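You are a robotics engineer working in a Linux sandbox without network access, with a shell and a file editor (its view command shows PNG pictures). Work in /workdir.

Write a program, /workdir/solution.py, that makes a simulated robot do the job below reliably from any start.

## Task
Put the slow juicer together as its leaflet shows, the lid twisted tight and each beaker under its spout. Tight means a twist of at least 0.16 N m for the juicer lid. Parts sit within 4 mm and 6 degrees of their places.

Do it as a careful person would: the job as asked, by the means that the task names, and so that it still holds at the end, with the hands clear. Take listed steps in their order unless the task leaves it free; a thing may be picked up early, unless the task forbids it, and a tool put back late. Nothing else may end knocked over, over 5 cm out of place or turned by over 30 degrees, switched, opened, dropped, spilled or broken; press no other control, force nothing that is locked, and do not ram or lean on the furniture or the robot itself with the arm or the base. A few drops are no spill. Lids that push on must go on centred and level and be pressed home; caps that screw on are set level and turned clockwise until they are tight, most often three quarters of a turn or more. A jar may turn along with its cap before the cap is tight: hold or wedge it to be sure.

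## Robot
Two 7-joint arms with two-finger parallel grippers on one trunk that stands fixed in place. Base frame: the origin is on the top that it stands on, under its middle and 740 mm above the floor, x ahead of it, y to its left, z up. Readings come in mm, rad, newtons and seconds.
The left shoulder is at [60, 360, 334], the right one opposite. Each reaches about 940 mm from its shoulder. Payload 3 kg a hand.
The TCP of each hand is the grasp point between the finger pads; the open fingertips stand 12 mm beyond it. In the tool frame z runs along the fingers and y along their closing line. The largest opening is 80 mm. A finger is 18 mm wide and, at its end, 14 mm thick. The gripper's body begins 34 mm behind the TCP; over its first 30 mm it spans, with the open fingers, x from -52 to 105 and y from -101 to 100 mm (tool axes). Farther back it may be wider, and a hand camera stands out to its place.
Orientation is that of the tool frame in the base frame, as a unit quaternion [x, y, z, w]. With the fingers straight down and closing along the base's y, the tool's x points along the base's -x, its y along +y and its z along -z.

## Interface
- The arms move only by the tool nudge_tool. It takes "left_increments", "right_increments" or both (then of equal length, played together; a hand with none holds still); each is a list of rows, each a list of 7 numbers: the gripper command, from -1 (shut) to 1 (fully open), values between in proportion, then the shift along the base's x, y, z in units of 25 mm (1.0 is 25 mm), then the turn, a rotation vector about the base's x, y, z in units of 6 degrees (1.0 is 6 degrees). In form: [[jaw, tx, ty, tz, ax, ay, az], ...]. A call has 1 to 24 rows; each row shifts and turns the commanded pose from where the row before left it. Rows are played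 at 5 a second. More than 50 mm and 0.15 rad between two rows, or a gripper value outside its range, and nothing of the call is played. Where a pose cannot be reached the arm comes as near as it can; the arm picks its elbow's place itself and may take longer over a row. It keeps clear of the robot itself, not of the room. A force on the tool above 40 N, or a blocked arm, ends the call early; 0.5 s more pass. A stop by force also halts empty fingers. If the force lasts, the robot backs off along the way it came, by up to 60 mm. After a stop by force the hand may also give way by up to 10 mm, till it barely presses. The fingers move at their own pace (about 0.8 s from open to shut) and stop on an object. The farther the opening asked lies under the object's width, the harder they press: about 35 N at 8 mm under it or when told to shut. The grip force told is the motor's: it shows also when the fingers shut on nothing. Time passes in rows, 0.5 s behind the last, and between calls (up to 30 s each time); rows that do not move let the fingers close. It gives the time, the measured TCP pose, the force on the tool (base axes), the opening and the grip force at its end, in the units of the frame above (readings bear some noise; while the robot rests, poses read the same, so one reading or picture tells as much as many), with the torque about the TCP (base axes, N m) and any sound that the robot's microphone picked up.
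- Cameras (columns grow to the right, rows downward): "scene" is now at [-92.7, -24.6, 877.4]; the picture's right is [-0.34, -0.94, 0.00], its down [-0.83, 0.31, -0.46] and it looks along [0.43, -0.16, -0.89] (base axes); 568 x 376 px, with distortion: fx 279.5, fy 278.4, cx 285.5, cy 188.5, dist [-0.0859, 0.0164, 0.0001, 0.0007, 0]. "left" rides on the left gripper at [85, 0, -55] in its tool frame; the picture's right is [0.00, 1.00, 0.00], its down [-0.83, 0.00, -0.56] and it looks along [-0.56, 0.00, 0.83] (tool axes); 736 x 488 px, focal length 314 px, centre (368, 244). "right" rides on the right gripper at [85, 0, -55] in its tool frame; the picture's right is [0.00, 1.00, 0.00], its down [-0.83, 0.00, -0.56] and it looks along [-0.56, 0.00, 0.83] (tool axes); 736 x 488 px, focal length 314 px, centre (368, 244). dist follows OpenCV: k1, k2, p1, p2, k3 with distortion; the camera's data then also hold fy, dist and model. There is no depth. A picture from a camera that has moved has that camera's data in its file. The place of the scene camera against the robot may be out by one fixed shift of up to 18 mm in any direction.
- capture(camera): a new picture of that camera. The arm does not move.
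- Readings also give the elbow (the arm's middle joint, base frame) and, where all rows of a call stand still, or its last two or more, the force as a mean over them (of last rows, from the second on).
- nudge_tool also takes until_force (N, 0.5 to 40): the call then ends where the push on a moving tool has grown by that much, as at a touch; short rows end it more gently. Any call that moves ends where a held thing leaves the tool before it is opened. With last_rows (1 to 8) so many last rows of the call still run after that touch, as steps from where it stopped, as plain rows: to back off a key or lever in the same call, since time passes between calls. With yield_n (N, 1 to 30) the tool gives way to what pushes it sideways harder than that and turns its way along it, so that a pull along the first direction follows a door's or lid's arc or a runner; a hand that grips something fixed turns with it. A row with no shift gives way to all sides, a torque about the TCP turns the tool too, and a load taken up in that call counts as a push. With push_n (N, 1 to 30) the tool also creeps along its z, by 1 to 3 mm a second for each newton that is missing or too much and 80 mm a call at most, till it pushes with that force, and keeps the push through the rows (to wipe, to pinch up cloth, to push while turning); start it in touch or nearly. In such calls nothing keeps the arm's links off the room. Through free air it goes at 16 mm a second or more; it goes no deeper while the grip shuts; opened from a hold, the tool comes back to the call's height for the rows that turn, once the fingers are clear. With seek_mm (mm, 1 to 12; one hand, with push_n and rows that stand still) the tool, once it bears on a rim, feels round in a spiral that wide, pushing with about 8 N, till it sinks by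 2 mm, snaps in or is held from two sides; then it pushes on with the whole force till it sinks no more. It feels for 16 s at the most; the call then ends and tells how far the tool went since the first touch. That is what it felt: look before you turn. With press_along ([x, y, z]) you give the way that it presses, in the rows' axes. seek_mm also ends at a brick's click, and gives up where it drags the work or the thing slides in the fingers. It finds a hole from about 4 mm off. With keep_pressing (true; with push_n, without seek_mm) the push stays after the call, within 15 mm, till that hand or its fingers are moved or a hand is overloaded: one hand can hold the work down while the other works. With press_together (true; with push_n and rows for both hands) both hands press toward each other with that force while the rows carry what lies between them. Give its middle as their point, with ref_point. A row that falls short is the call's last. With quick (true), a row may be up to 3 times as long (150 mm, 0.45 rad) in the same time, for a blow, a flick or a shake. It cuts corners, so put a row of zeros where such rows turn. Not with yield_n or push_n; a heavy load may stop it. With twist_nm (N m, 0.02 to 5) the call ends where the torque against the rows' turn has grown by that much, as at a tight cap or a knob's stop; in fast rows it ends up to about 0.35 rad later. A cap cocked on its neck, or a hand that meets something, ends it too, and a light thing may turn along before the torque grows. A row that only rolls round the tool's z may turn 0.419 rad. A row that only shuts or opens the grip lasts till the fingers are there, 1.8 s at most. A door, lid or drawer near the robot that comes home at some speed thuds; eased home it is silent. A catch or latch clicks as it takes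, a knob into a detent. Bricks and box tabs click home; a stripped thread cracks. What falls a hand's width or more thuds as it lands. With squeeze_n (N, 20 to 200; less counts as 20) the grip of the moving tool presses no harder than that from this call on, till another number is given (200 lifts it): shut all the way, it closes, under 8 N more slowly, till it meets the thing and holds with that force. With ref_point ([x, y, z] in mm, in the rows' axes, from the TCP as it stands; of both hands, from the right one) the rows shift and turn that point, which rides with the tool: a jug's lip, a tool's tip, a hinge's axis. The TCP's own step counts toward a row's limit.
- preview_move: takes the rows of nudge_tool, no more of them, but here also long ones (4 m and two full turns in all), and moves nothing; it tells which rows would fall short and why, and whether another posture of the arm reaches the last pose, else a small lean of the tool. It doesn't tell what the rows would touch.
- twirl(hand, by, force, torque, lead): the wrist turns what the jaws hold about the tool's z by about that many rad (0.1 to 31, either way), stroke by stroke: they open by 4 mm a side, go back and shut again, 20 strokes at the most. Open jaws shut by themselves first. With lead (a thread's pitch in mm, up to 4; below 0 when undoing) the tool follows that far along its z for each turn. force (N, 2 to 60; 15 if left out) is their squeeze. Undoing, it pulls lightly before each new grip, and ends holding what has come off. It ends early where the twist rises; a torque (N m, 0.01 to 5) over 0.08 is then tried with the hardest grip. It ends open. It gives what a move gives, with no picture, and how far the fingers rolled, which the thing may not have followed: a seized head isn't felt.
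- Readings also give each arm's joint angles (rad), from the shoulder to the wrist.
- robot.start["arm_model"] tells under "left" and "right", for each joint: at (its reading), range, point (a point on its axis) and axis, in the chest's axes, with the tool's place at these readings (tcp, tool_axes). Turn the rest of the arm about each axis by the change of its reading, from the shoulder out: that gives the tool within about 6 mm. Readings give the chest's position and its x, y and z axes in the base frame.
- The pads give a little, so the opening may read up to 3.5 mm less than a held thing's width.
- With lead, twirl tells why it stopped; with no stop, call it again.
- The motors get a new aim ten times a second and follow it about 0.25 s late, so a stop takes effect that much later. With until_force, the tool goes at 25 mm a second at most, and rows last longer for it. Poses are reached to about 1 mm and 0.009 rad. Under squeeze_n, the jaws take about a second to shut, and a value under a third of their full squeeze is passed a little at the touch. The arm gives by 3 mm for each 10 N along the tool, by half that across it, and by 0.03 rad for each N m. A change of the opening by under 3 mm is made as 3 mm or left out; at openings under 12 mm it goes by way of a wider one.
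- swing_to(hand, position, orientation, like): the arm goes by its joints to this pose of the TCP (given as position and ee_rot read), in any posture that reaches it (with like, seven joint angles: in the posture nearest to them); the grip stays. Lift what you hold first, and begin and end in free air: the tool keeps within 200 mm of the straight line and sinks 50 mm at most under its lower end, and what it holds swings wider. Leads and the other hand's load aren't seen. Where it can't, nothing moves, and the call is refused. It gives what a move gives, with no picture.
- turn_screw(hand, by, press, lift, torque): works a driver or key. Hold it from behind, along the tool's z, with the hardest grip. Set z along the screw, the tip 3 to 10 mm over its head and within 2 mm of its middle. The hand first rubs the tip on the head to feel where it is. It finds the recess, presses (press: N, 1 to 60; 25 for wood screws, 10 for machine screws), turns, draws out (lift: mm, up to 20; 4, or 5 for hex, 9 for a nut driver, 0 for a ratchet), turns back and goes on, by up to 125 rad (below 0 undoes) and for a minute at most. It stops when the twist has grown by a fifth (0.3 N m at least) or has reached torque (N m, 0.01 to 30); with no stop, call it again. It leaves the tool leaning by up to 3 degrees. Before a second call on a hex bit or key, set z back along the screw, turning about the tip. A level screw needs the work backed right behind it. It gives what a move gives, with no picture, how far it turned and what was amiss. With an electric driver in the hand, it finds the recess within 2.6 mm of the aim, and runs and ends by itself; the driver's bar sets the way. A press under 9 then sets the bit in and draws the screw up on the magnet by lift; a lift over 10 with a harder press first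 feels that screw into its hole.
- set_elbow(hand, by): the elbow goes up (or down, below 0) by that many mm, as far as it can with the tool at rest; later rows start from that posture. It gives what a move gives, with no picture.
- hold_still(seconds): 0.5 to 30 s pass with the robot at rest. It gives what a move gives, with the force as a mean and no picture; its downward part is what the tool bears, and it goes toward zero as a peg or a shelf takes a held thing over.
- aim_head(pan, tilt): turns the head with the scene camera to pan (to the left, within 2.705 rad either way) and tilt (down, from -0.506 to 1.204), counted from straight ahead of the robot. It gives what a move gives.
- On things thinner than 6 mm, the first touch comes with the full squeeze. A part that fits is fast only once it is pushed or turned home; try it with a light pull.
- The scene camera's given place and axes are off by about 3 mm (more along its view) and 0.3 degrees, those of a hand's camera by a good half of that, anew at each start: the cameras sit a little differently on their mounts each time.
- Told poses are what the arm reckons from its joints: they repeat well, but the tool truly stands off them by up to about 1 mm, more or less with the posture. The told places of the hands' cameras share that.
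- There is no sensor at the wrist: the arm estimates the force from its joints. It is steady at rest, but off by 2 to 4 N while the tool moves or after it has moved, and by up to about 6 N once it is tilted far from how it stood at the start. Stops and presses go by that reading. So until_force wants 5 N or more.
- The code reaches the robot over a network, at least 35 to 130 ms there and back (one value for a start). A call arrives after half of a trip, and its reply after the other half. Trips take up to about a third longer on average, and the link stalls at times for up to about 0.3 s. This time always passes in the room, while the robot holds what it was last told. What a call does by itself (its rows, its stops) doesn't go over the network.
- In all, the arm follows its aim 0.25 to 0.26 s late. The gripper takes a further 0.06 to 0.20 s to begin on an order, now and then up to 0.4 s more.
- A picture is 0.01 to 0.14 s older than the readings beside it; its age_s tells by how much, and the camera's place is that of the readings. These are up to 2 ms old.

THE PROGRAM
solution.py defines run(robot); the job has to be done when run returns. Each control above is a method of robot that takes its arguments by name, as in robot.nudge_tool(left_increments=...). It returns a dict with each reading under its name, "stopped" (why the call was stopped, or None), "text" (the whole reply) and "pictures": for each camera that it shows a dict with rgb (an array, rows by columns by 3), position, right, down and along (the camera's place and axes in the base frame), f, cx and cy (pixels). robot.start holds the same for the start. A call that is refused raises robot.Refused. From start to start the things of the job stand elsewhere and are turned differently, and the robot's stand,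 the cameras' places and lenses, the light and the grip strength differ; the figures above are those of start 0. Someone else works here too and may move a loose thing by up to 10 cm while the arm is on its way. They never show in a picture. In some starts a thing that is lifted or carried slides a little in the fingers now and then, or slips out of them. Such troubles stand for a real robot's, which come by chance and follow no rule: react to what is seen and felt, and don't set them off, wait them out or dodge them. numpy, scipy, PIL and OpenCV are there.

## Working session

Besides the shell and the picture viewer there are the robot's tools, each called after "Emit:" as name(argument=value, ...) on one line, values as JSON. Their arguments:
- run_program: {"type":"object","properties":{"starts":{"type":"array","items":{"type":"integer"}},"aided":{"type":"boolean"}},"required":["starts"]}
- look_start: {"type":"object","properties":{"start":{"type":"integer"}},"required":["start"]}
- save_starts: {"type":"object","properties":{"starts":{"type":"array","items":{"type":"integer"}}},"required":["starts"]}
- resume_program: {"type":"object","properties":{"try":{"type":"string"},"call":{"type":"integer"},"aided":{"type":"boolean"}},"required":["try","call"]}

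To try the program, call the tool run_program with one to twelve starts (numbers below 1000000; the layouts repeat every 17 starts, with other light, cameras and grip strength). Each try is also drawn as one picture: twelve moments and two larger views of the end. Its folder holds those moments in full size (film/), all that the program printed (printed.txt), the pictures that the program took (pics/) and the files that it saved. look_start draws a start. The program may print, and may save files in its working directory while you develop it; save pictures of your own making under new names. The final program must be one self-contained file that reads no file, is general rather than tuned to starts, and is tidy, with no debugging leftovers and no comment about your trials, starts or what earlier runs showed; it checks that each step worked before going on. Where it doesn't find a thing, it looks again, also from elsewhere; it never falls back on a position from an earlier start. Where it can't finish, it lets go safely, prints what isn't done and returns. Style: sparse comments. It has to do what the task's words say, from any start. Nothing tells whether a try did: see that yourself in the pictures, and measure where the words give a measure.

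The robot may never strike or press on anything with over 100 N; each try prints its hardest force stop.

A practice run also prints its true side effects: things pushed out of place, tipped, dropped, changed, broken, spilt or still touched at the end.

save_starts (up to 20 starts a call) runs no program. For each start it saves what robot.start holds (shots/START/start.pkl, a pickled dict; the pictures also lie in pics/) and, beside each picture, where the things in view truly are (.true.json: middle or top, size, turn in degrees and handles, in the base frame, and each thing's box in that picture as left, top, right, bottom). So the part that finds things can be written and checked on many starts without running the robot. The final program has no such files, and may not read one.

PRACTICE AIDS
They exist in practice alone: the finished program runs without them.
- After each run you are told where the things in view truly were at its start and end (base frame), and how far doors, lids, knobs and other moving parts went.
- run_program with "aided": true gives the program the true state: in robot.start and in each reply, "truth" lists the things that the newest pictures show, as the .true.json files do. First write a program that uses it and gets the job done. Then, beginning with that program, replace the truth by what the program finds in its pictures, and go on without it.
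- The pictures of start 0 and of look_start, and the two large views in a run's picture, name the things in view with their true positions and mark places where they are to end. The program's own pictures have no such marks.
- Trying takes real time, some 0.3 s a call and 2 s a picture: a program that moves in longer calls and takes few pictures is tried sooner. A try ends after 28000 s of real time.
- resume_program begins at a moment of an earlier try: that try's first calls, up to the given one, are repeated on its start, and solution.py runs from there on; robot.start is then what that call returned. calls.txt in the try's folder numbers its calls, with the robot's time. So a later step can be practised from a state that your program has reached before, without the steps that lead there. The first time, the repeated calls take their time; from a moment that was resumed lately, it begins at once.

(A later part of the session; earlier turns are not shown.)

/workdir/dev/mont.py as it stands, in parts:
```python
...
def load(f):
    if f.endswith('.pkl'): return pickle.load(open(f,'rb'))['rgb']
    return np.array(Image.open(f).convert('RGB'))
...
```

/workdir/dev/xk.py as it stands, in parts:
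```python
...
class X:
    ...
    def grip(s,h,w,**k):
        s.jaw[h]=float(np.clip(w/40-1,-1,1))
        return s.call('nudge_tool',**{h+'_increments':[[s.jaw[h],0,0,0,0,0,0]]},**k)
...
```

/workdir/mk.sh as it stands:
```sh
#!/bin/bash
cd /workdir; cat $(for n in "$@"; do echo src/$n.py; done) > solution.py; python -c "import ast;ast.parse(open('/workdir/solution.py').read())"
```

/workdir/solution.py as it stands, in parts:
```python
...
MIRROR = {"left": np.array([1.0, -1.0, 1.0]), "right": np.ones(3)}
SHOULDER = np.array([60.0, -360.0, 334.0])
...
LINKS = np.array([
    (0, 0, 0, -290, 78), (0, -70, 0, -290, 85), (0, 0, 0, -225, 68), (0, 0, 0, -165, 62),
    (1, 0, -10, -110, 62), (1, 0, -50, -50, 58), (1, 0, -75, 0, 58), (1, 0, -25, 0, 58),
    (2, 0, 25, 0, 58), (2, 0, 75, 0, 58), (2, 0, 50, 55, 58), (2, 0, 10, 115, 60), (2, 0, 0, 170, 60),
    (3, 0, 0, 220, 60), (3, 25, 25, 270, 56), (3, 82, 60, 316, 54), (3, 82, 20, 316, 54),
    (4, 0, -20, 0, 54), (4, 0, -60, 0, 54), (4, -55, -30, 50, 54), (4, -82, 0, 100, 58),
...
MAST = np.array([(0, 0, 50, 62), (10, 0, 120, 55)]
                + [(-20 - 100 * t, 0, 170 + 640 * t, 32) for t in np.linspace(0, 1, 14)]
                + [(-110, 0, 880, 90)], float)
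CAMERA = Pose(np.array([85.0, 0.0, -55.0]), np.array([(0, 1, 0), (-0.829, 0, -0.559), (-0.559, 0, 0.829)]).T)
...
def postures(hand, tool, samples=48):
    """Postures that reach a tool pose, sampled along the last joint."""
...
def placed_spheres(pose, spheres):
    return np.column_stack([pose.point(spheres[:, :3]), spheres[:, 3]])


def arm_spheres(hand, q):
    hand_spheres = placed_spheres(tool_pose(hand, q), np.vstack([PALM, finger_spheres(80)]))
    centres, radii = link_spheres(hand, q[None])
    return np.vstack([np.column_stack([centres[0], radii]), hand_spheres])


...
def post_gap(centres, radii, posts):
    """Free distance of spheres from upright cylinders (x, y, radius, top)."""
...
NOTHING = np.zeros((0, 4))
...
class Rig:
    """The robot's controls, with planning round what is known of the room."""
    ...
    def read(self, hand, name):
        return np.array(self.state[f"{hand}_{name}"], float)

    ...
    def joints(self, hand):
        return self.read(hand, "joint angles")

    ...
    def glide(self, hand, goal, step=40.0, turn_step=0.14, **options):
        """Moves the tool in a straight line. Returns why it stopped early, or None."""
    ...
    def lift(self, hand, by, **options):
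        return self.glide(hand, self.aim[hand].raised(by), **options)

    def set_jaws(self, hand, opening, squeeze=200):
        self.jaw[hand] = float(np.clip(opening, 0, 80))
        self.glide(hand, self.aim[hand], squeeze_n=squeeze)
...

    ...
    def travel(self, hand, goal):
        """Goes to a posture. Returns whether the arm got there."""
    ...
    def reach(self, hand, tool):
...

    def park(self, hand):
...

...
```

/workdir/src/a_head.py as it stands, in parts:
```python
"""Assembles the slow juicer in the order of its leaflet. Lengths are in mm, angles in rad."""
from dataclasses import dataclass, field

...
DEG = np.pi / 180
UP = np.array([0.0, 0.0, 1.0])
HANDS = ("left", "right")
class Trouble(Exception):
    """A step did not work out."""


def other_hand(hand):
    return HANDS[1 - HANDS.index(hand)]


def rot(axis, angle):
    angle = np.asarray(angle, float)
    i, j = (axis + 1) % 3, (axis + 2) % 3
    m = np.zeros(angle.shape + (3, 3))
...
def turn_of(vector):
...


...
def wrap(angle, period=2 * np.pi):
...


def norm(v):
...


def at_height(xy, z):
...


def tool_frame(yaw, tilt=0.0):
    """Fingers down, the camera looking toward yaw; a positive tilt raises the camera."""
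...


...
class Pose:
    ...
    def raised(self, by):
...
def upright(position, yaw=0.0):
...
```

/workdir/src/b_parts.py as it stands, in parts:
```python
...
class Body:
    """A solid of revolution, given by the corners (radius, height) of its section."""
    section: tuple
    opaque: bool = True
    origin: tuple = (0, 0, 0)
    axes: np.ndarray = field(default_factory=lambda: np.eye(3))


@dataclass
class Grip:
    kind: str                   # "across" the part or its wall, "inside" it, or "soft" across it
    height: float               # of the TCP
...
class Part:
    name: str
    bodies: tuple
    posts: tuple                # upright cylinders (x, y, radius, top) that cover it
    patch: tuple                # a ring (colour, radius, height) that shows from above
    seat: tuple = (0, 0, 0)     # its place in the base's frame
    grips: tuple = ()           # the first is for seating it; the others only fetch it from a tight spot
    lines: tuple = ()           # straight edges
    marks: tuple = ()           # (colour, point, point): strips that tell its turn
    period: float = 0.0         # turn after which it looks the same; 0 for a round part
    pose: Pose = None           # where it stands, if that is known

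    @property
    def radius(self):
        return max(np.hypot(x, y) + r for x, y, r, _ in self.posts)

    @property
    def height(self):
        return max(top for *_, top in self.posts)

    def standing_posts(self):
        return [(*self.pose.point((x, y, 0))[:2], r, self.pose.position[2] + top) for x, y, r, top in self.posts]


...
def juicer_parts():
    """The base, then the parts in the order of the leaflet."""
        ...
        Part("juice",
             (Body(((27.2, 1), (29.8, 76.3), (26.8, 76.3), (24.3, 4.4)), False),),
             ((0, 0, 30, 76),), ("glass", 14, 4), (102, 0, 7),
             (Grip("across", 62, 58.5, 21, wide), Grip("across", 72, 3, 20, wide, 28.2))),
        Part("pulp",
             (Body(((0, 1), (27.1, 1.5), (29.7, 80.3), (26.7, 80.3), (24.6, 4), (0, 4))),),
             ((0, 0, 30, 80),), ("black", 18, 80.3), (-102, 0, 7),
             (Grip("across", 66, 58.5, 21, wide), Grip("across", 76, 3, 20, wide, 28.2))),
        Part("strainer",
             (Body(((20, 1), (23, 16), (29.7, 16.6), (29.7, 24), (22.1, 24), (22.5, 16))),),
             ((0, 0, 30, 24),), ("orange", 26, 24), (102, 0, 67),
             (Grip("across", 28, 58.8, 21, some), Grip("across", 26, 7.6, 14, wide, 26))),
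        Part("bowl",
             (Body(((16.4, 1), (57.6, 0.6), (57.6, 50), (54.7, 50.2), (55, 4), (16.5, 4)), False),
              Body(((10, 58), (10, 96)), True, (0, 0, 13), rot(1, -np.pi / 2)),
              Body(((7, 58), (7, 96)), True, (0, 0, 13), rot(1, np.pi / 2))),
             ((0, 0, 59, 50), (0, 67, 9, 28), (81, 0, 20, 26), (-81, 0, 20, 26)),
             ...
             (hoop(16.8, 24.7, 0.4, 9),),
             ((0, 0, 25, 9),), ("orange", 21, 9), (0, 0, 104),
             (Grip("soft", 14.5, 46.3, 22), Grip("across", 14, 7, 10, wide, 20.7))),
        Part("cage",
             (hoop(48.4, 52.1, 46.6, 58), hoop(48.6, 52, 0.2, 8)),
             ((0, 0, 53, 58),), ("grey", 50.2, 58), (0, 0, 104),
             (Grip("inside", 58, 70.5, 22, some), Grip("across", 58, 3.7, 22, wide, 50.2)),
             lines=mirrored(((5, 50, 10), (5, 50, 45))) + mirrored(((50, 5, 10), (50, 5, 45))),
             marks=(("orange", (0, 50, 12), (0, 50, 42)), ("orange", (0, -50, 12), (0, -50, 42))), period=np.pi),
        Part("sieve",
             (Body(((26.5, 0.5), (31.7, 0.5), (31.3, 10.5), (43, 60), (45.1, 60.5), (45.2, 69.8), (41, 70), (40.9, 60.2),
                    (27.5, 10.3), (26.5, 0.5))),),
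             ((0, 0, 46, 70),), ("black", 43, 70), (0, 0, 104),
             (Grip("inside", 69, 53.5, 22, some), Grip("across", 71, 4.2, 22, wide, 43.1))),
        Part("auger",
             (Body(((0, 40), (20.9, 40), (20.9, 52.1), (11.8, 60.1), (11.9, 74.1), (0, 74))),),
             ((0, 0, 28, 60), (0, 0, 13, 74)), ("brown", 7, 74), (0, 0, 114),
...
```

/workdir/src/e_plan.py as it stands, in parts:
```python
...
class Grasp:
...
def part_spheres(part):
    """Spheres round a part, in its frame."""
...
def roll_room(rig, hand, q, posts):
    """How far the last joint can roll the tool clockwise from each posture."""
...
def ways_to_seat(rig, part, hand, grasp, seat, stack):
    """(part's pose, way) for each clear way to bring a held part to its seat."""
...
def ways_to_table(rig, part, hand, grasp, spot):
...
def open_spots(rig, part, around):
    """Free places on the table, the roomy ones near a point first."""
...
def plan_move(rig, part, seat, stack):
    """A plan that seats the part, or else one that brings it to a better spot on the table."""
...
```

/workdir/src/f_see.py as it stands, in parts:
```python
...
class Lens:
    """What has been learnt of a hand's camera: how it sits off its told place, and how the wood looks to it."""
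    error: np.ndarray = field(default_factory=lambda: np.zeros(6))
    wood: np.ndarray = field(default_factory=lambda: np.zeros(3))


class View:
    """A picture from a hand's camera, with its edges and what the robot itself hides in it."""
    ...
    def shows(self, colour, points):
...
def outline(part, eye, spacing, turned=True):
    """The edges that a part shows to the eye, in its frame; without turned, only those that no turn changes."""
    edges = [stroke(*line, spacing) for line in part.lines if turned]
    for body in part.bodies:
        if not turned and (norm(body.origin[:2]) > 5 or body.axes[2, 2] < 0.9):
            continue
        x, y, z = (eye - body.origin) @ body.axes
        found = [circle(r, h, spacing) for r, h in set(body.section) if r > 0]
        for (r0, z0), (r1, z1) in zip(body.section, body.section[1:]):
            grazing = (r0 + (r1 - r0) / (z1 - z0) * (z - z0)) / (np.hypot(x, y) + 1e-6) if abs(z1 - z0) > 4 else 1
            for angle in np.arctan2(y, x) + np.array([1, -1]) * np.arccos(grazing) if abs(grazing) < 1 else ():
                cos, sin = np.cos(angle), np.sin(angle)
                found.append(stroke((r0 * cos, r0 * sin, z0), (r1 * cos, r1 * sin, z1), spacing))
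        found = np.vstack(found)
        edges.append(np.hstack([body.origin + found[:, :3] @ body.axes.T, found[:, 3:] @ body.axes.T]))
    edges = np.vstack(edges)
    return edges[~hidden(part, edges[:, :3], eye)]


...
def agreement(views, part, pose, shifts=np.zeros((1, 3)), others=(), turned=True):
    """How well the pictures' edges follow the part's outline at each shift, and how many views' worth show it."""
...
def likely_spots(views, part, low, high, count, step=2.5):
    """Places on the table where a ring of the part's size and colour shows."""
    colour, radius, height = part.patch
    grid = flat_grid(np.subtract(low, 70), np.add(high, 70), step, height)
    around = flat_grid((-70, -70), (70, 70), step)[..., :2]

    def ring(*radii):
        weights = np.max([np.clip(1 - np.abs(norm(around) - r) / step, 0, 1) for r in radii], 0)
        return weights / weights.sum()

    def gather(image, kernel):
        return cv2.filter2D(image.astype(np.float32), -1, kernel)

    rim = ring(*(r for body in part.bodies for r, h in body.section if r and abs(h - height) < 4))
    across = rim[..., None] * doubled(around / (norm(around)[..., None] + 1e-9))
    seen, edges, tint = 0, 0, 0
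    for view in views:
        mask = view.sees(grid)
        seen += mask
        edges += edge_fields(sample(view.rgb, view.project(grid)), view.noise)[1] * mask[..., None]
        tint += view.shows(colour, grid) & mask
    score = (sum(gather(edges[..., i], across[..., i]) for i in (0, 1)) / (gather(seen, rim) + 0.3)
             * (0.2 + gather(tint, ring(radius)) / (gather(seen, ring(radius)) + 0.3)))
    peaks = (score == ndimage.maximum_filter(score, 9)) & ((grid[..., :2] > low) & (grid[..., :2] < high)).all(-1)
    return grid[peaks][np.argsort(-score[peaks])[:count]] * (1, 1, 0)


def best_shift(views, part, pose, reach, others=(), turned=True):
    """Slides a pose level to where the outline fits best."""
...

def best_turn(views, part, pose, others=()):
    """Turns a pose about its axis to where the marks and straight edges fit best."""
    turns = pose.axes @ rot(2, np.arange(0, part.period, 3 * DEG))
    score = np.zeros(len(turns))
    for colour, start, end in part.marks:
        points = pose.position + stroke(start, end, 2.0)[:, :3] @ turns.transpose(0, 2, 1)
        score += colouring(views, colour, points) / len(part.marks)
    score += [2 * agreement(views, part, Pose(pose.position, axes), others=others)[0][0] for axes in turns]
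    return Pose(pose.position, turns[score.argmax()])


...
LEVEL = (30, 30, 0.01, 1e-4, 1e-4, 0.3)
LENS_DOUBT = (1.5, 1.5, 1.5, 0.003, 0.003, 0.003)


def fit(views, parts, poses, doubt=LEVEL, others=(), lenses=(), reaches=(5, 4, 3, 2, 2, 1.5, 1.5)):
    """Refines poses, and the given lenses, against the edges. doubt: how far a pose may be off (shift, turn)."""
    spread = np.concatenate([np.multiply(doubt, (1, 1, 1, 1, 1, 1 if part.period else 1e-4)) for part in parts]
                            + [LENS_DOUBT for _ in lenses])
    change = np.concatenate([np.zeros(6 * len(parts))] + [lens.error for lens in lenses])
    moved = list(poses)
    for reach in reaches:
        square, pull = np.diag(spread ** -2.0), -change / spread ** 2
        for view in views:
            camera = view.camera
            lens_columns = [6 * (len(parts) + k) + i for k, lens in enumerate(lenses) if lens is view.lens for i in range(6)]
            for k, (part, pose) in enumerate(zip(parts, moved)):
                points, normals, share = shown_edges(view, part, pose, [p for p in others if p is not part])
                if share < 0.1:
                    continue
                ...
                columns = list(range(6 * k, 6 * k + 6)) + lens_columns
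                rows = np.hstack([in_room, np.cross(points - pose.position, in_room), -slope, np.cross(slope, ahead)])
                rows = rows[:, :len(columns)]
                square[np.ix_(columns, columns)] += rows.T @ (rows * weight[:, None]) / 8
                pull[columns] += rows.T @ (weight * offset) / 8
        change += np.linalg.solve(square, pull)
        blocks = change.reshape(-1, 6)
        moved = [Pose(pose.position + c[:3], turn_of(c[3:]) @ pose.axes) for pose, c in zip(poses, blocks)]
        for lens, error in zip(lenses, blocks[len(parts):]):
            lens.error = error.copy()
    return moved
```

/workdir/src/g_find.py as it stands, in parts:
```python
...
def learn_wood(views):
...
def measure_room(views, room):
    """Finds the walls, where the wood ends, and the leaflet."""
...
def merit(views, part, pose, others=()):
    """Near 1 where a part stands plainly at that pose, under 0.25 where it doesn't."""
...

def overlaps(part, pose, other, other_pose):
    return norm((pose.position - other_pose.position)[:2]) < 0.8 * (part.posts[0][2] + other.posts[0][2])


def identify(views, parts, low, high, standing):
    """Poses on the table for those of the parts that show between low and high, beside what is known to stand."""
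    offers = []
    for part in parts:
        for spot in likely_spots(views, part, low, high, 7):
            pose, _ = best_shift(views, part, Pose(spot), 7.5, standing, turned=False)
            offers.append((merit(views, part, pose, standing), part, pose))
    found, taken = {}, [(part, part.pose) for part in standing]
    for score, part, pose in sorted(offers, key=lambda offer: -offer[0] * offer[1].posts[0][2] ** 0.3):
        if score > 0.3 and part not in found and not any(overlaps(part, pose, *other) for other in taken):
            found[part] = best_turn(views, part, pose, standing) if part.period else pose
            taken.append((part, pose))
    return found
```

```bash
cd /workdir && python - <<'E'
s=open('src/a_head.py').read()
s=s.replace("from dataclasses import dataclass, field","from dataclasses import dataclass, field, replace")
open('src/a_head.py','w').write(s)

s=open('src/b_parts.py').read()
s=s.replace('''    marks: tuple = ()''','''    host: str = "base"          # the part that centres it
    marks: tuple = ()''')
for n,h in (('strainer','juice'),('cage','bowl'),('sieve','seal'),('lid','bowl'),('hopper','lid'),('pusher','lid')):
    i=s.index(f'Part("{n}"'); j=s.index('Part("',i+5) if n!='pusher' else len(s)
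    blk=s[i:j]
    if n=='cage': blk=blk.replace('period=np.pi)','period=np.pi, host="bowl")')
    elif n=='pusher': blk=blk.replace(',)))}',',), host="lid"))}')
    else:
        k=blk.rindex('),\n'); blk=blk[:k]+f', host="{h}"'+blk[k:]
    s=s[:i]+blk+s[j:]
s+='''

def joined(base, fitted):
    """The base and what is fitted to it (poses in its frame) as one part."""
    bodies, patch = [], base.patch
    for part, pose in fitted.items():
        for body in part.bodies:
            origin = pose.point(body.origin)
            if body.axes[2, 2] > 0.9:
                bodies.append(Body(tuple((r, h + origin[2]) for r, h in body.section), body.opaque, origin * (1, 1, 0)))
            else:
                bodies.append(Body(body.section, body.opaque, origin, pose.axes @ body.axes))
        colour, radius, height = part.patch
        if not any(part.seat[:2]) and radius > 30:
            patch = colour, radius, height + part.seat[2]
    return replace(base, bodies=tuple(bodies), patch=patch, posts=base.posts + ((0, 0, 1, patch[2]),))
'''
open('src/b_parts.py','w').write(s)

s=open('src/f_see.py').read()
s=s.replace('''    error: np.ndarray = field(default_factory=lambda: np.zeros(6))
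''','''    error: np.ndarray = field(default_factory=lambda: np.zeros(6))
    doubt: np.ndarray = field(default_factory=lambda: np.array([1.5, 1.5, 1.5, 0.003, 0.003, 0.003]))
''')
s=s.replace("LENS_DOUBT = (1.5, 1.5, 1.5, 0.003, 0.003, 0.003)\n","")
s=s.replace("+ [LENS_DOUBT for _ in lenses])","+ [lens.doubt for lens in lenses])")
s=s.replace('''    change = np.concatenate([np.zeros(6 * len(parts))] + [lens.error for lens in lenses])
    moved = list(poses)
''','''    change, moved, errors = np.zeros(len(spread)), list(poses), [lens.error for lens in lenses]
''')
s=s.replace('''        for lens, error in zip(lenses, blocks[len(parts):]):
            lens.error = error.copy()
''','''        for lens, error, c in zip(lenses, errors, blocks[len(parts):]):
            lens.error = error + c
''')
s=s.replace('''    axes: np.ndarray = field(default_factory=lambda: np.eye(3))
''','''XX''')
s=s.replace("if not turned and (norm(body.origin[:2]) > 5 or body.axes[2, 2] < 0.9):","if not turned and not body.centred:")
s=s.replace("rim = ring(*(r for body in part.bodies for r, h in body.section if r and abs(h - height) < 4))","rim = ring(*(r for body in part.bodies if body.centred for r, h in body.section if r and abs(h - height) < 4))")
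s=s.replace('''def best_turn(''','''def best_near(views, part, pose, shifts, turns, pivot, others=()):
    """The best fitting of the poses shifted and turned about a pivot; a small change is the likelier."""
    found = []
    for turn in turns:
        turned = Pose(pivot + turn_of(turn) @ (pose.position - pivot), turn_of(turn) @ pose.axes)
        score = agreement(views, part, turned, shifts, others)[0] - 0.006 * norm(shifts) - 0.4 * norm(turn)
        found.append((score.max(), Pose(turned.position + shifts[score.argmax()], turned.axes)))
    return max(found, key=lambda pair: pair[0])[1]


def best_turn(''')
open('src/f_see.py','w').write(s)
s=open('src/b_parts.py').read()
s=s.replace('''    axes: np.ndarray = field(default_factory=lambda: np.eye(3))
''','''    axes: np.ndarray = field(default_factory=lambda: np.eye(3))

    @property
    def centred(self):
        return norm(self.origin[:2]) < 5 and self.axes[2, 2] > 0.9
''',1)
open('src/b_parts.py','w').write(s)
E
cat > src/h_scene.py <<'E'


# ---------------------------------------------------------------- keeping track of the things

# Places of the right hand's camera, with the hand's turn and lean in degrees; mirrored for the left.
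SURVEY = (((390, -330, 500), 0, 32), ((470, -330, 450), 80, 22), ((440, -330, 430), 165, 15), ((290, -30, 470), 50, 28))
SURE = 0.45
LOOSE = (3, 3, 3, 0.04, 0.04, 0.2)
NEARLY_LEVEL = (3, 3, 1.5, 0.003, 0.003, 0.2)


def viewpoint(point, yaw, tilt, distance):
    """The tool pose whose camera has the point a little above the picture's middle, clear of the fingers."""
    axes = tool_frame(yaw, tilt)
    return Pose(point - axes @ CAMERA.point(distance * np.array([0, -0.24, 0.97])), axes)


def apart(a, b):
    return norm(a.position - b.position)


class Scene:
    """Where the parts are, as the hands' cameras show."""

    def __init__(self, rig, parts):
        self.rig, self.parts, self.base = rig, parts, parts["base"]
        self.lenses = {hand: Lens() for hand in HANDS}
        self.fitted = {self.base: upright((0, 0, 0))}
        self.carried = {}

    def look(self, hand):
        rig, other = self.rig, other_hand(hand)
        reply = rig.robot.capture(camera=hand)
        note_picture(reply, rig, hand)
        own = arm_spheres(hand, rig.joints(hand))[:np.sum(LINKS[:, 0] < 5)]
        spheres = np.vstack([MAST, own, arm_spheres(other, rig.joints(other))])
        return View(reply["pictures"][hand], self.lenses[hand], rig.read(hand, "opening"), spheres)

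    def looks_round(self, point, distance, hands=HANDS):
        """Views of a point from one side after another."""
        for hand in sorted(hands, key=lambda hand: abs(norm((point - SHOULDER * MIRROR[hand])[:2]) - 450)):
            for yaw in np.array([0, 100, 200, 280, 50, 150]) * DEG * MIRROR[hand][1]:
                for tilt in (10 * DEG, -10 * DEG, 30 * DEG):
                    tool = viewpoint(point, yaw, tilt, distance)
                    if len(postures(hand, tool)):
                        self.rig.park(other_hand(hand))
                        if self.rig.reach(hand, tool):
                            yield self.look(hand)
                            break

    def loose(self):
        return [part for part in self.parts.values() if part not in self.fitted and part.pose]

    def juicer(self):
        return joined(self.base, self.fitted)

    def in_hand(self):
        return [replace(part, pose=self.rig.pose(hand) @ grasp.tool.inverse) for part, (hand, grasp) in self.carried.items()]

    def around(self, part):
        """What else stands on the table or is held."""
        standing = self.loose() + ([self.juicer()] if self.base.pose else [])
        return [other for other in standing + self.in_hand() if other.name != part.name]

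    def put(self, part, pose):
        self.parts[part.name].pose = pose
        for member, place in self.fitted.items() if part.name == "base" else ():
            member.pose = pose @ place

    def bounds(self, point=None, reach=0):
        room = self.rig.room
        low, high = np.array([-45, room.side]), np.array([room.front, room.edge])
        return (low, high) if point is None else (np.maximum(low, point[:2] - reach), np.minimum(high, point[:2] + reach))

    def survey(self):
        """Finds the room's bounds and the parts, and learns how the cameras sit."""
        rig, views = self.rig, []
        for hand in sorted(HANDS, key=lambda hand: -rig.pose(hand).position[2]):
            rig.park(hand)
        for hand in HANDS:
            own = [self.look(hand)]
            for spot, yaw, tilt in SURVEY:
                axes = tool_frame(yaw * DEG * MIRROR[hand][1], tilt * DEG)
                if rig.reach(hand, Pose(spot * MIRROR[hand] - axes @ CAMERA.position, axes)):
                    own.append(self.look(hand))
            rig.park(hand)
            learn_wood(own)
            views += own
        measure_room(views, rig.room)
        found = identify(views, self.parts.values(), *self.bounds(), [])
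        for part, pose in found.items():
            part.pose = pose
        for part, pose in zip(found, fit(views, list(found), list(found.values()), others=found, lenses=self.lenses.values())):
            part.pose = pose
            note("survey", part, pose)
        for part in self.parts.values():
            if not part.pose:
                self.find(part)
        for hand in HANDS:
            self.calibrate(hand)

    def calibrate(self, hand):
        """Refines a camera's place, and the base's, with close views from several sides."""
        base, lens, views = self.base, self.lenses[hand], []
        for _, view in zip(range(4), self.looks_round(base.pose.point((0, 0, 80)), 270, [hand])):
            before = base.pose
            if self.spot(base, view):
                views = views * int(apart(before, base.pose) < 6) + [view]
        if len(views) > 2:
            lens.doubt = lens.doubt * 0.6
            pose = best_turn(views, base, base.pose, self.around(base))
            base.pose, = fit(views, [base], [pose], others=self.around(base), lenses=[lens])
            note("calibrated", base, base.pose, len(views), lens.error * (1, 1, 1, 57.3, 57.3, 57.3))

    def spot(self, part, view, reach=135):
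        """Updates a standing part's pose from a view. Returns whether it shows there or within reach."""
        model = self.juicer() if part is self.base else part
        others = self.around(part)
        pose, _ = best_shift([view], model, part.pose, 7, others)
        score = presence(view, model, pose, others)
        if score < SURE:
            standing = [other for other in others if other.pose.position[2] < 20]
            moved = identify([view], [model], *self.bounds(part.pose.position, reach), standing, others).get(model)
            if moved and presence(view, model, moved, others) > score + 0.1:
                pose, score = moved, presence(view, model, moved, others)
                debug("MOVED", part.name, part.pose.position, pose.position, score)
        if score > 0.27:
            self.put(part, fit([view], [model], [pose], others=others)[0])
        note("spot", part, part.pose, score)
        return score > 0.27

    def review(self, view, but):
        """Follows other things in plain view that have been moved."""
        for part in self.loose() + [self.base]:
            model, others = self.juicer() if part is self.base else part, self.around(part)
            if part not in but and agreement([view], model, part.pose, others=others)[1] > 0.7:
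                if presence(view, model, best_shift([view], model, part.pose, 7, others)[0], others) < 0.2:
                    self.spot(part, view)

    def find(self, part, near=None, hands=HANDS):
        """Looks for a part round a point, then over the whole table."""
        model = self.juicer() if part is self.base else part
        low, high = self.bounds()
        points = [] if near is None else [at_height(near, 30)]
        points += [np.array([x, y, 30]) for x in (110, 560, 330) for y in np.linspace(low[1] + 150, high[1] - 130, 4)]
        for point in points:
            views = []
            for _, view in zip(range(2), self.looks_round(point, 400, hands)):
                views.append(view)
                if part.pose and self.spot(part, view):
                    return
            others = self.around(part)
            pose = views and identify(views, [model], low, high, [o for o in others if o.pose.position[2] < 20], others).get(model)
            if pose:
                self.put(part, fit(views, [model], [pose], others=others)[0])
                note("found", part, part.pose)
                return
        raise Failure(f"the {part.name} is nowhere to be seen")

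    def see_hold(self, part, view):
        """Measures how a carried part sits in the fingers. Returns whether it is still there."""
        hand, grasp = self.carried[part]
        tool = self.rig.pose(hand)
        expected = tool @ grasp.tool.inverse
        across, closing = tool.axes[:, 0] * (1, 1, 0), tool.axes[:, 1]
        shifts = np.array([a * across + c * closing - down * UP for a in range(-6, 7) for c in (-1, 0, 1) for down in range(-2, 16)])
        turns = [angle * DEG * closing for angle in range(-15, 16, 3)]
        pose = best_near([view], part, expected, shifts, turns, tool.position)
        pose, = fit([view], [part], [pose], LOOSE, reaches=(8, 6, 4, 3, 2, 2))
        if np.arccos(min(pose.axes[:, 2] @ expected.axes[:, 2], 1)) < 1.3 * DEG:
            middle = part.height / 2 * UP
            level = Pose(pose.point(middle) - expected.axes @ middle, expected.axes)
            pose, = fit([view], [part], [level], NEARLY_LEVEL)
        score = agreement([view], part, pose)[0][0]
        note("hold", part, pose, score, pose.position - expected.position)
        if score > 0.22:
            self.carried[part] = hand, Grasp(grasp.grip, pose.inverse @ tool)
            self.rig.load[hand] = placed_spheres(tool.inverse @ pose, part_spheres(part))
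        return score > 0.22

    def see_seated(self, part, expected, view):
        """The pose of a part that was set down about where expected, or None."""
        others = self.around(part)
        shifts = np.array([(x, y, z) for x in range(-5, 6) for y in range(-5, 6) for z in range(-2, 18, 2)], float)
        pose = best_near([view], part, expected, shifts, [np.zeros(3)], expected.position, others)
        pose, = fit([view], [part], [pose], LOOSE, others)
        if pose.lean < 1.5 * DEG and abs(pose.position[2] - expected.position[2]) < 2:
            pose, = fit([view], [part], [upright(at_height(pose.position, expected.position[2]), pose.yaw)], others=others)
        score = agreement([view], part, pose, others=others)[0][0]
        note("seated", part, pose, score)
        return pose if score > 0.25 else None
E
cat > src/i_job.py <<'E'


# ---------------------------------------------------------------- the job

TOUCH = 6.0
SQUEEZE = 25.0
# How far above its seat a part may stay while it is held: the lid till it is turned, the hopper on the fingertips.
PROUD = {"lid": 6.5, "hopper": 9.0}
AUGER_WINDOW = 9.5 * DEG
TIGHT = 0.3


class Job:
    def __init__(self, robot):
        self.parts = juicer_parts()
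        self.base = self.parts["base"]
        self.rig = Rig(robot, list(self.parts.values()))
        self.scene = Scene(self.rig, self.parts)

    def seat_of(self, part):
        """Where a part belongs, centred on its host."""
        host = self.parts[part.host]
        off = (self.scene.fitted[host].position - host.seat) * (1, 1, 0)
        return self.base.pose @ upright(part.seat + off)

    def held_pose(self, part):
        hand, grasp = self.scene.carried[part]
        return self.rig.pose(hand) @ grasp.tool.inverse

    def close(self, hand, grip):
        """Takes hold. Returns whether the opening fits the part."""
        if grip.kind == "across":
            opening = self.rig.set_jaws(hand, 0, SQUEEZE)
        else:
            opening = self.rig.set_jaws(hand, grip.width + (9 if grip.kind == "inside" else -0.3))
        debug("closed", grip.kind, grip.width, opening)
        return abs(opening - grip.width) < min(4.0, grip.width * 0.6)

    def take(self, part, plan):
        rig, scene, way, grasp = self.rig, self.scene, plan.take, plan.grasp
        hand, planned = way.hand, part.pose
        rig.park(other_hand(hand))
        rig.set_jaws(hand, grasp.grip.opening())
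        if not rig.travel(hand, way.top):
            raise Trouble("the arm found no way to it")

        def check():
            view = scene.look(hand)
            if agreement([view], part, part.pose, others=scene.around(part))[1] > 0.25 and not scene.spot(part, view):
                raise Lost("it is not where it was seen")
            if apart(part.pose, planned) > 10 or abs(wrap(part.pose.yaw - planned.yaw)) > 12 * DEG:
                raise Trouble("it has been moved")
            return view

        def rise():
            rig.glide(hand, way.tool.raised(UPRIGHT_STRETCH), step=10)
            rig.glide(hand, Pose(way.tool.position + way.offset, way.tool.axes), step=25)

        try:
            neighbours = [(other, other.pose) for other in scene.around(part)]
            scene.review(check(), [part])
            if any(apart(self.parts[other.name].pose, pose) > 10 for other, pose in neighbours):
                raise Trouble("something near it has been moved")
            for height in (UPRIGHT_STRETCH, 0):
                way.tool = part.pose @ grasp.tool
                for _ in range(2):
                    stopped = rig.glide(hand, way.tool.raised(height), step=8, until_force=TOUCH)
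                    if not stopped:
                        break
                    debug("stopped on the way down", rig.pose(hand).position - way.tool.position, stopped[:80])
                    check()
                if apart(rig.pose(hand), way.tool.raised(height)) > 3:
                    raise Trouble("the hand was stopped on its way down")
                check()
            if apart(part.pose @ grasp.tool, rig.pose(hand)) > 1.5:
                way.tool = part.pose @ grasp.tool
                rig.glide(hand, way.tool, step=2, until_force=TOUCH)
            if not self.close(hand, grasp.grip):
                rig.set_jaws(hand, grasp.grip.opening())
                raise Trouble("the fingers did not get hold of it")
        except Trouble:
            if rig.pose(hand).position[2] < way.tool.position[2] + UPRIGHT_STRETCH + 5:
                rise()
            raise
        scene.carried[part] = hand, Grasp(grasp.grip, part.pose.inverse @ rig.pose(hand))
        part.pose = None
        rise()
        self.check_hold(part)

    def check_hold(self, part):
        """Looks at a carried part, and returns the view."""
        hand, _ = self.scene.carried[part]
        view = self.scene.look(hand)
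        if not self.scene.see_hold(part, view):
            self.drop_from_mind(part)
            raise Lost("it slipped out of the fingers")
        return view

    def drop_from_mind(self, part):
        part.pose = upright(at_height(self.held_pose(part).position, 0))
        hand, _ = self.scene.carried.pop(part)
        self.rig.load[hand] = NOTHING

    def bring(self, part, pose, **options):
        hand, grasp = self.scene.carried[part]
        return self.rig.glide(hand, pose @ grasp.tool, **options)

    def centre(self, part, pose):
        """Takes out what is left of the tool's level error."""
        hand, _ = self.scene.carried[part]
        for _ in range(2):
            error = (pose.position - self.held_pose(part).position) * (1, 1, 0)
            if 0.25 < norm(error) < 4:
                self.rig.glide(hand, Pose(self.rig.aim[hand].position + error, self.rig.aim[hand].axes), until_force=TOUCH)

    def lower(self, part, pose):
        """Lowers a part till it bears. Returns how far it then stands above the pose."""
        hand, _ = self.scene.carried[part]
        stopped = self.rig.lift(hand, pose.position[2] - 3 - self.held_pose(part).position[2], step=4, until_force=TOUCH)
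        debug("lowered", part.name, self.held_pose(part).position - pose.position, self.rig.read(hand, "force"), bool(stopped))
        return self.held_pose(part).position[2] - pose.position[2]

    def let_go(self, part, height):
        """Opens the fingers and raises them, so that the tool stands this far above where it was."""
        pose = self.held_pose(part)
        hand, grasp = self.scene.carried.pop(part)
        self.rig.lift(hand, 0.7)
        self.rig.set_jaws(hand, grasp.grip.opening(10))
        self.rig.load[hand] = NOTHING
        part.pose = upright(pose.position, pose.yaw * bool(part.period))
        self.rig.lift(hand, height, step=15)

    def set_aside(self, part, spots):
        """Puts a carried part down on the first of the spots that it can be brought to."""
        rig, scene = self.rig, self.scene
        for spot in spots:
            hand, grasp = scene.carried[part]
            for pose, way in ways_to_table(rig, part, hand, grasp, spot)[:2]:
                if rig.travel(hand, way.top):
                    scene.review(self.check_hold(part), [])
                    if post_gap(spot.position[None], np.array([part.radius]), rig.posts(rig.parts)) < 8:
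                        break
                    self.bring(part, pose.raised(20), step=8, until_force=TOUCH)
                    if self.lower(part, pose) < 5:
                        self.let_go(part, CARRY_HEIGHT)
                        part.pose = upright(at_height(part.pose.position, 0), part.pose.yaw)
                        return
                    self.bring(part, pose.raised(CARRY_HEIGHT), step=20)
                    break
        raise Trouble("there is no place to put it down")

    def hover(self, part):
        """Brings a carried part centred over its seat. Returns its pose in the seat, and the height of the way's top."""
        rig, scene = self.rig, self.scene
        hand, grasp = scene.carried[part]
        for _ in range(4):
            seat = self.seat_of(part)
            ways = ways_to_seat(rig, part, hand, scene.carried[part][1], seat, list(scene.fitted))[:3]
            pose, way = next((pair for pair in ways if rig.travel(hand, pair[1].top)), (None, None))
            if not way:
                raise Trouble("the arm found no way to its seat")
            turn, top = seat.inverse @ pose, way.offset[2]
            tops = [post[3] for post in rig.posts(scene.fitted) if norm(post[:2] - seat.position[:2]) < post[2] + part.posts[0][2]]
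            for height in (top, min(max(tops) - seat.position[2] + 14, top)):
                if height < top - 1 and self.bring(part, pose.raised(height), step=8, until_force=TOUCH):
                    debug("stopped over the seat", self.held_pose(part).position - pose.position)
                seen = scene.spot(self.base, self.check_hold(part))
                pose = self.seat_of(part) @ turn
                if not seen or apart(pose, seat) > 10 or abs(wrap(self.base.pose.yaw - seat.yaw)) > 10 * DEG:
                    break
            else:
                self.bring(part, pose.raised(height), step=4, until_force=TOUCH)
                self.centre(part, pose)
                return pose, top
            rig.lift(hand, seat.position[2] + top - self.held_pose(part).position[2], step=20)
            if not seen:
                scene.find(self.base, self.base.pose.position, [hand])
        raise Trouble("the base does not stay where it is seen")

    def mesh_auger(self, part, pose):
        """Tries turns till the auger drops over the shaft, then centres it in its play. Returns whether it is down."""
        def drops(angle):
            turned = pose @ upright((0, 0, 0), -angle)
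            self.bring(part, Pose(at_height(pose.position, self.held_pose(part).position[2]), self.held_pose(part).axes)
                       .raised(0) if False else self.held_pose(part).raised(pose.position[2] + 18 - self.held_pose(part).position[2]), step=8)
            self.bring(part, turned.raised(18))
            self.centre(part, turned)
            return self.lower(part, turned) < 7

        self.bring(part, pose.raised(18), step=8, until_force=TOUCH)
        angles = np.array([10, 25, 40, 55, 70]) * DEG
        results = [drops(angles[0])]
        for angle in angles[1:]:
            results.append(drops(angle))
            if results[-1] != results[0]:
                break
        else:
            return results[0]
        low, high = angle - 15 * DEG, angle
        for _ in range(2):
            middle = (low + high) / 2
            low, high = (middle, high) if drops(middle) == results[0] else (low, middle)
        return drops((low + high) / 2 + (-AUGER_WINDOW if results[0] else AUGER_WINDOW))

    def tighten(self, part):
        """Turns the lid clockwise under a light push till its twist rises. Returns whether it is down and tight."""
        rig = self.rig
        hand, grasp = self.scene.carried[part]
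        start, turned, firm, free = rig.pose(hand).position[2], 0.0, 0, []
        while firm < 2 and turned < 4 * np.pi:
            step = (8 if firm or start - rig.pose(hand).position[2] > 3 else 20) * DEG
            posts = rig.posts(other for other in rig.parts if other not in self.scene.fitted)
            if roll_room(rig, hand, rig.joints(hand)[None], posts)[0] < step:
                back = min(turned, 2.0)
                rig.lift(hand, 1)
                rig.set_jaws(hand, grasp.grip.opening(12))
                rig.glide(hand, Pose(rig.aim[hand].position, rot(2, back) @ rig.aim[hand].axes), turn_step=0.3)
                rig.lift(hand, -1)
                if not self.close(hand, grasp.grip):
                    return False
            tool = rig.aim[hand]
            rig.glide(hand, Pose(tool.position, rot(2, -step) @ tool.axes), turn_step=0.07, push_n=5, press_along=[0, 0, -1])
            turned += step
            twist = rig.read(hand, "torque")[2]
            debug("twist", turned / DEG, twist, start - rig.pose(hand).position[2], rig.read(hand, "force"), rig.pose(hand).position)
            firm = firm + 1 if len(free) > 1 and twist - np.median(free) > TIGHT else 0
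            free += [] if firm else [twist]
        return firm == 2 and start - rig.pose(hand).position[2] > 2

    def seat(self, part):
        rig, scene = self.rig, self.scene
        hand, _ = scene.carried[part]
        for attempt in range(4):
            pose, top = self.hover(part)
            if part.name == "auger":
                down = self.mesh_auger(part, pose)
            else:
                down = self.lower(part, pose) < PROUD.get(part.name, 2.5)
            if down:
                break
            rig.lift(hand, pose.position[2] + top - self.held_pose(part).position[2], step=10)
        else:
            raise Trouble("it does not go into its seat")
        tight = part.name != "lid" or self.tighten(part)
        self.let_go(part, min(top, 70))
        view = scene.look(hand)
        scene.spot(self.base, view)
        seen = scene.see_seated(part, self.seat_of(part), view)
        rig.lift(hand, max(top - 70, 0))
        if not seen:
            raise Lost("it is not seen in its seat")
        part.pose, place = seen, self.base.pose.inverse @ seen
        turn = wrap(place.yaw, part.period) if part.period else 0
        debug("PLACE", part.name, place.position - part.seat, place.lean / DEG, turn / DEG, tight, truly(part))
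        if norm(place.position - part.seat) > 3.5 or max(place.lean, abs(turn)) > 5 * DEG or not tight:
            raise Trouble("it does not sit right")
        scene.fitted[part] = place

    def install(self, part):
        rig, scene = self.rig, self.scene
        for _ in range(8):
            try:
                if part in scene.carried:
                    self.set_aside(part, [Pose(spot) for spot in open_spots(rig, part, np.array([380.0, 0.0]))[:8]])
                plan = plan_move(rig, part, self.seat_of(part), list(scene.fitted))
                if not plan:
                    raise Lost("no grip on it is clear")
                debug("PLAN", part.name, plan.take.hand, part.grips.index(plan.grasp.grip), np.arcsin(plan.grasp.tool.axes[2, 0]) / DEG, plan.take.cost, plan.take.offset, plan.spot and plan.spot.position, rig.state["time"])
                self.take(part, plan)
                if plan.spot:
                    self.set_aside(part, [plan.spot])
                else:
                    self.seat(part)
                    return
            except Trouble as trouble:
                print(f"{part.name}: {trouble}; trying again")
                debug("TROUBLE", part.name, trouble)
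                if isinstance(trouble, Lost):
                    scene.find(part, part.pose.position)
        raise Failure(f"the {part.name} could not be put in its place")

    def run(self):
        try:
            self.scene.survey()
            for part in list(self.parts.values())[1:]:
                self.install(part)
        except (Trouble, Failure) as trouble:
            print(f"stopped: {trouble}")
        for hand in HANDS:
            self.rig.park(hand)
        missing = [part.name for part in self.parts.values() if part not in self.scene.fitted]
        print("not done: " + ", ".join(missing) if missing else "the juicer is assembled")


def run(robot):
    Job(robot).run()
E
cat > src/dbg.py <<'E'


import pickle
np.set_printoptions(precision=1, suppress=True, linewidth=200)
NAMES={'juice beaker':'juice','pulp beaker':'pulp','foam strainer':'strainer','juicing bowl':'bowl','shaft seal':'seal','wiper cage':'cage','sieve cone':'sieve','auger':'auger','juicer lid':'lid','hopper':'hopper','pusher':'pusher','juicer base':'base','juicer leaflet':'leaflet'}
TRUE = {}
PICS = []


def debug(*a):
    with open("debug.txt", "a") as f:
        print(*[round(float(v), 2) if isinstance(v, float) else v for v in a], file=f)


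def note_picture(reply, rig, hand):
    PICS.append(1)
    for t in reply.get('truth') or []:
        if t['name'] in NAMES:
            P = upright([*t['centre'][:2], t['centre'][2] - t['size'][2] / 2], t['yaw'] * DEG); P.tilt = t['tilt']
            if 'bowl' in t['name']: P.position = P.point([0, -7.7, 0])
            TRUE[NAMES[t['name']]] = P
    with open('looks.pkl', 'ab') as f:
        pickle.dump({'hand': hand, 'state': {k: v for k, v in rig.state.items() if k.startswith(HANDS)}, 'time': rig.state['time']}, f)


def note(tag, part, pose, *more):
    T = TRUE.get(part.name); e = []
    if T and pose:
        e = ['err', pose.position - T.position] + (['yaw', wrap(pose.yaw - T.yaw, part.period) / DEG] if part.period else []) + (['tilt', T.tilt] if T.tilt else [])
    elif pose: e = [pose.position]
    debug(' ', len(PICS), tag, part.name, *e, *(['lean', pose.lean / DEG] if pose and pose.lean > .005 else []), *more)


def truly(part):
    if part.name in TRUE and 'base' in TRUE:
        P = TRUE['base'].inverse @ TRUE[part.name]
        return 'truly', P.position - part.seat, round(float(P.yaw / DEG), 1)
E
python - <<'E'
s=open('/workdir/src/a_head.py').read()
s=s.replace('''    """A step did not work out."""
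''','''    """A step did not work out."""


class Lost(Trouble):
    """A part has to be looked for anew."""


class Failure(Exception):
    """The job cannot go on."""
''')
open('/workdir/src/a_head.py','w').write(s)
s=open('/workdir/src/g_find.py').read()
s=s.replace('''def overlaps(''','''def presence(view, part, pose, others):
    """How well the edges of one view follow the part's outline, 0 if little of it shows."""
    score, share = agreement([view], part, pose, others=others)
    return score[0] * (share + 0.1) / max(share, 0.15)


def overlaps(''')
s=s.replace("def identify(views, parts, low, high, standing):","def identify(views, parts, low, high, standing, others=()):")
s=s.replace("7.5, standing, turned","7.5, others, turned").replace("merit(views, part, pose, standing)","merit(views, part, pose, others)").replace("best_turn(views, part, pose, standing)","best_turn(views, part, pose, others)")
open('/workdir/src/g_find.py','w').write(s)
s=open('/workdir/src/i_job.py').read()
a=s.index("            self.bring(part, Pose(at_height(pose.position, self.held"); b=s.index("            self.bring(part, turned.raised(18))")
s=s[:a]+"            self.rig.lift(hand, pose.position[2] + 18 - self.held_pose(part).position[2], step=8)\n"+s[b:]
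s=s.replace('''Returns whether it is down."""
''','''Returns whether it is down."""
        hand, _ = self.scene.carried[part]

''')
open('/workdir/src/i_job.py','w').write(s)
s=open('/workdir/src/h_scene.py').read()
s=s.replace("lenses=self.lenses.values())","lenses=list(self.lenses.values()))").replace("SURE = 0.45","SURE = 0.38")
open('/workdir/src/h_scene.py','w').write(s)
E
cat > b.sh <<'E'
#!/bin/bash
cd /workdir; ./mk.sh a_head dbg b_parts c_kin d_rig e_plan f_see g_find h_scene i_job "$@" && python -m pyflakes solution.py 2>/dev/null; OMP_NUM_THREADS=1 python -c "
exec(open('/workdir/solution.py').read()); P=juicer_parts(); print([(p.name,p.host) for p in P.values() if p.host!='base'] and 'built')"
E
chmod +x b.sh; ./b.sh
```

```text
built
```

Emit:
run_program(starts=[9], aided=true)

```text
start 9: the program ran to its end; ended at 465 s after 281 calls; force stops 0; side effects: none; picture: runs/025_start9/film.png
truly, at the start (base frame, mm): juicer base middle [372.0, 15.0, 67.0], turned -90.0 degrees; juice beaker middle [453.0, 451.0, 38.0], turned -166.0 degrees; foam strainer middle [252.0, 244.0, 12.0], turned -64.0 degrees; pulp beaker middle [298.0, 500.0, 40.0], turned 53.0 degrees; shaft seal middle [191.0, 65.0, 5.0], turned 130.0 degrees; wiper cage middle [285.0, 364.0, 29.0], turned -80.0 degrees; pusher middle [334.0, -416.0, 41.0], turned 32.0 degrees; sieve cone middle [175.0, -60.0, 35.0], turned -168.0 degrees; auger middle [183.0, -276.0, 37.0], turned 20.0 degrees; juicing bowl middle [457.0, 280.0, 25.0], turned -90.0 degrees; hopper middle [277.0, -259.0, 18.0], turned 2.0 degrees; juicer lid middle [600.0, -23.0, 46.0], turned 73.0 degrees; juicer leaflet middle [636.0, 285.0, 133.0], turned -90.0 degrees
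truly, at the end (base frame, mm): juicer base middle [372.0, 15.0, 67.0], turned -90.0 degrees; juice beaker middle [372.0, -88.0, 45.0], turned -47.0 degrees; foam strainer middle [371.0, -89.0, 79.0], turned -49.0 degrees; pulp beaker middle [372.0, 118.0, 47.0], turned 112.0 degrees; shaft seal middle [372.0, 15.0, 109.0], turned -110.0 degrees; wiper cage middle [372.0, 15.0, 133.0], turned 90.0 degrees; pusher middle [334.0, -416.0, 41.0], turned 32.0 degrees; sieve cone middle [371.0, 15.0, 139.0], turned -106.0 degrees; auger middle [183.0, -276.0, 37.0], turned 20.0 degrees; juicing bowl middle [379.0, 14.0, 125.0], turned -89.0 degrees; hopper middle [277.0, -259.0, 18.0], turned 2.0 degrees; juicer lid middle [600.0, -23.0, 46.0], turned 73.0 degrees
auger: the hand was stopped on its way down; trying again
auger: the hand was stopped on its way down; trying again
auger: the hand was stopped on its way down; trying again
auger: the hand was stopped on its way down; trying again
auger: the hand was stopped on its way down; trying again
auger: the hand was stopped on its way down; trying again
auger: the hand was stopped on its way down; trying again
auger: the hand was stopped on its way down; trying again
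stopped: the auger could not be put in its place
not done: auger, lid, hopper, pusher
```

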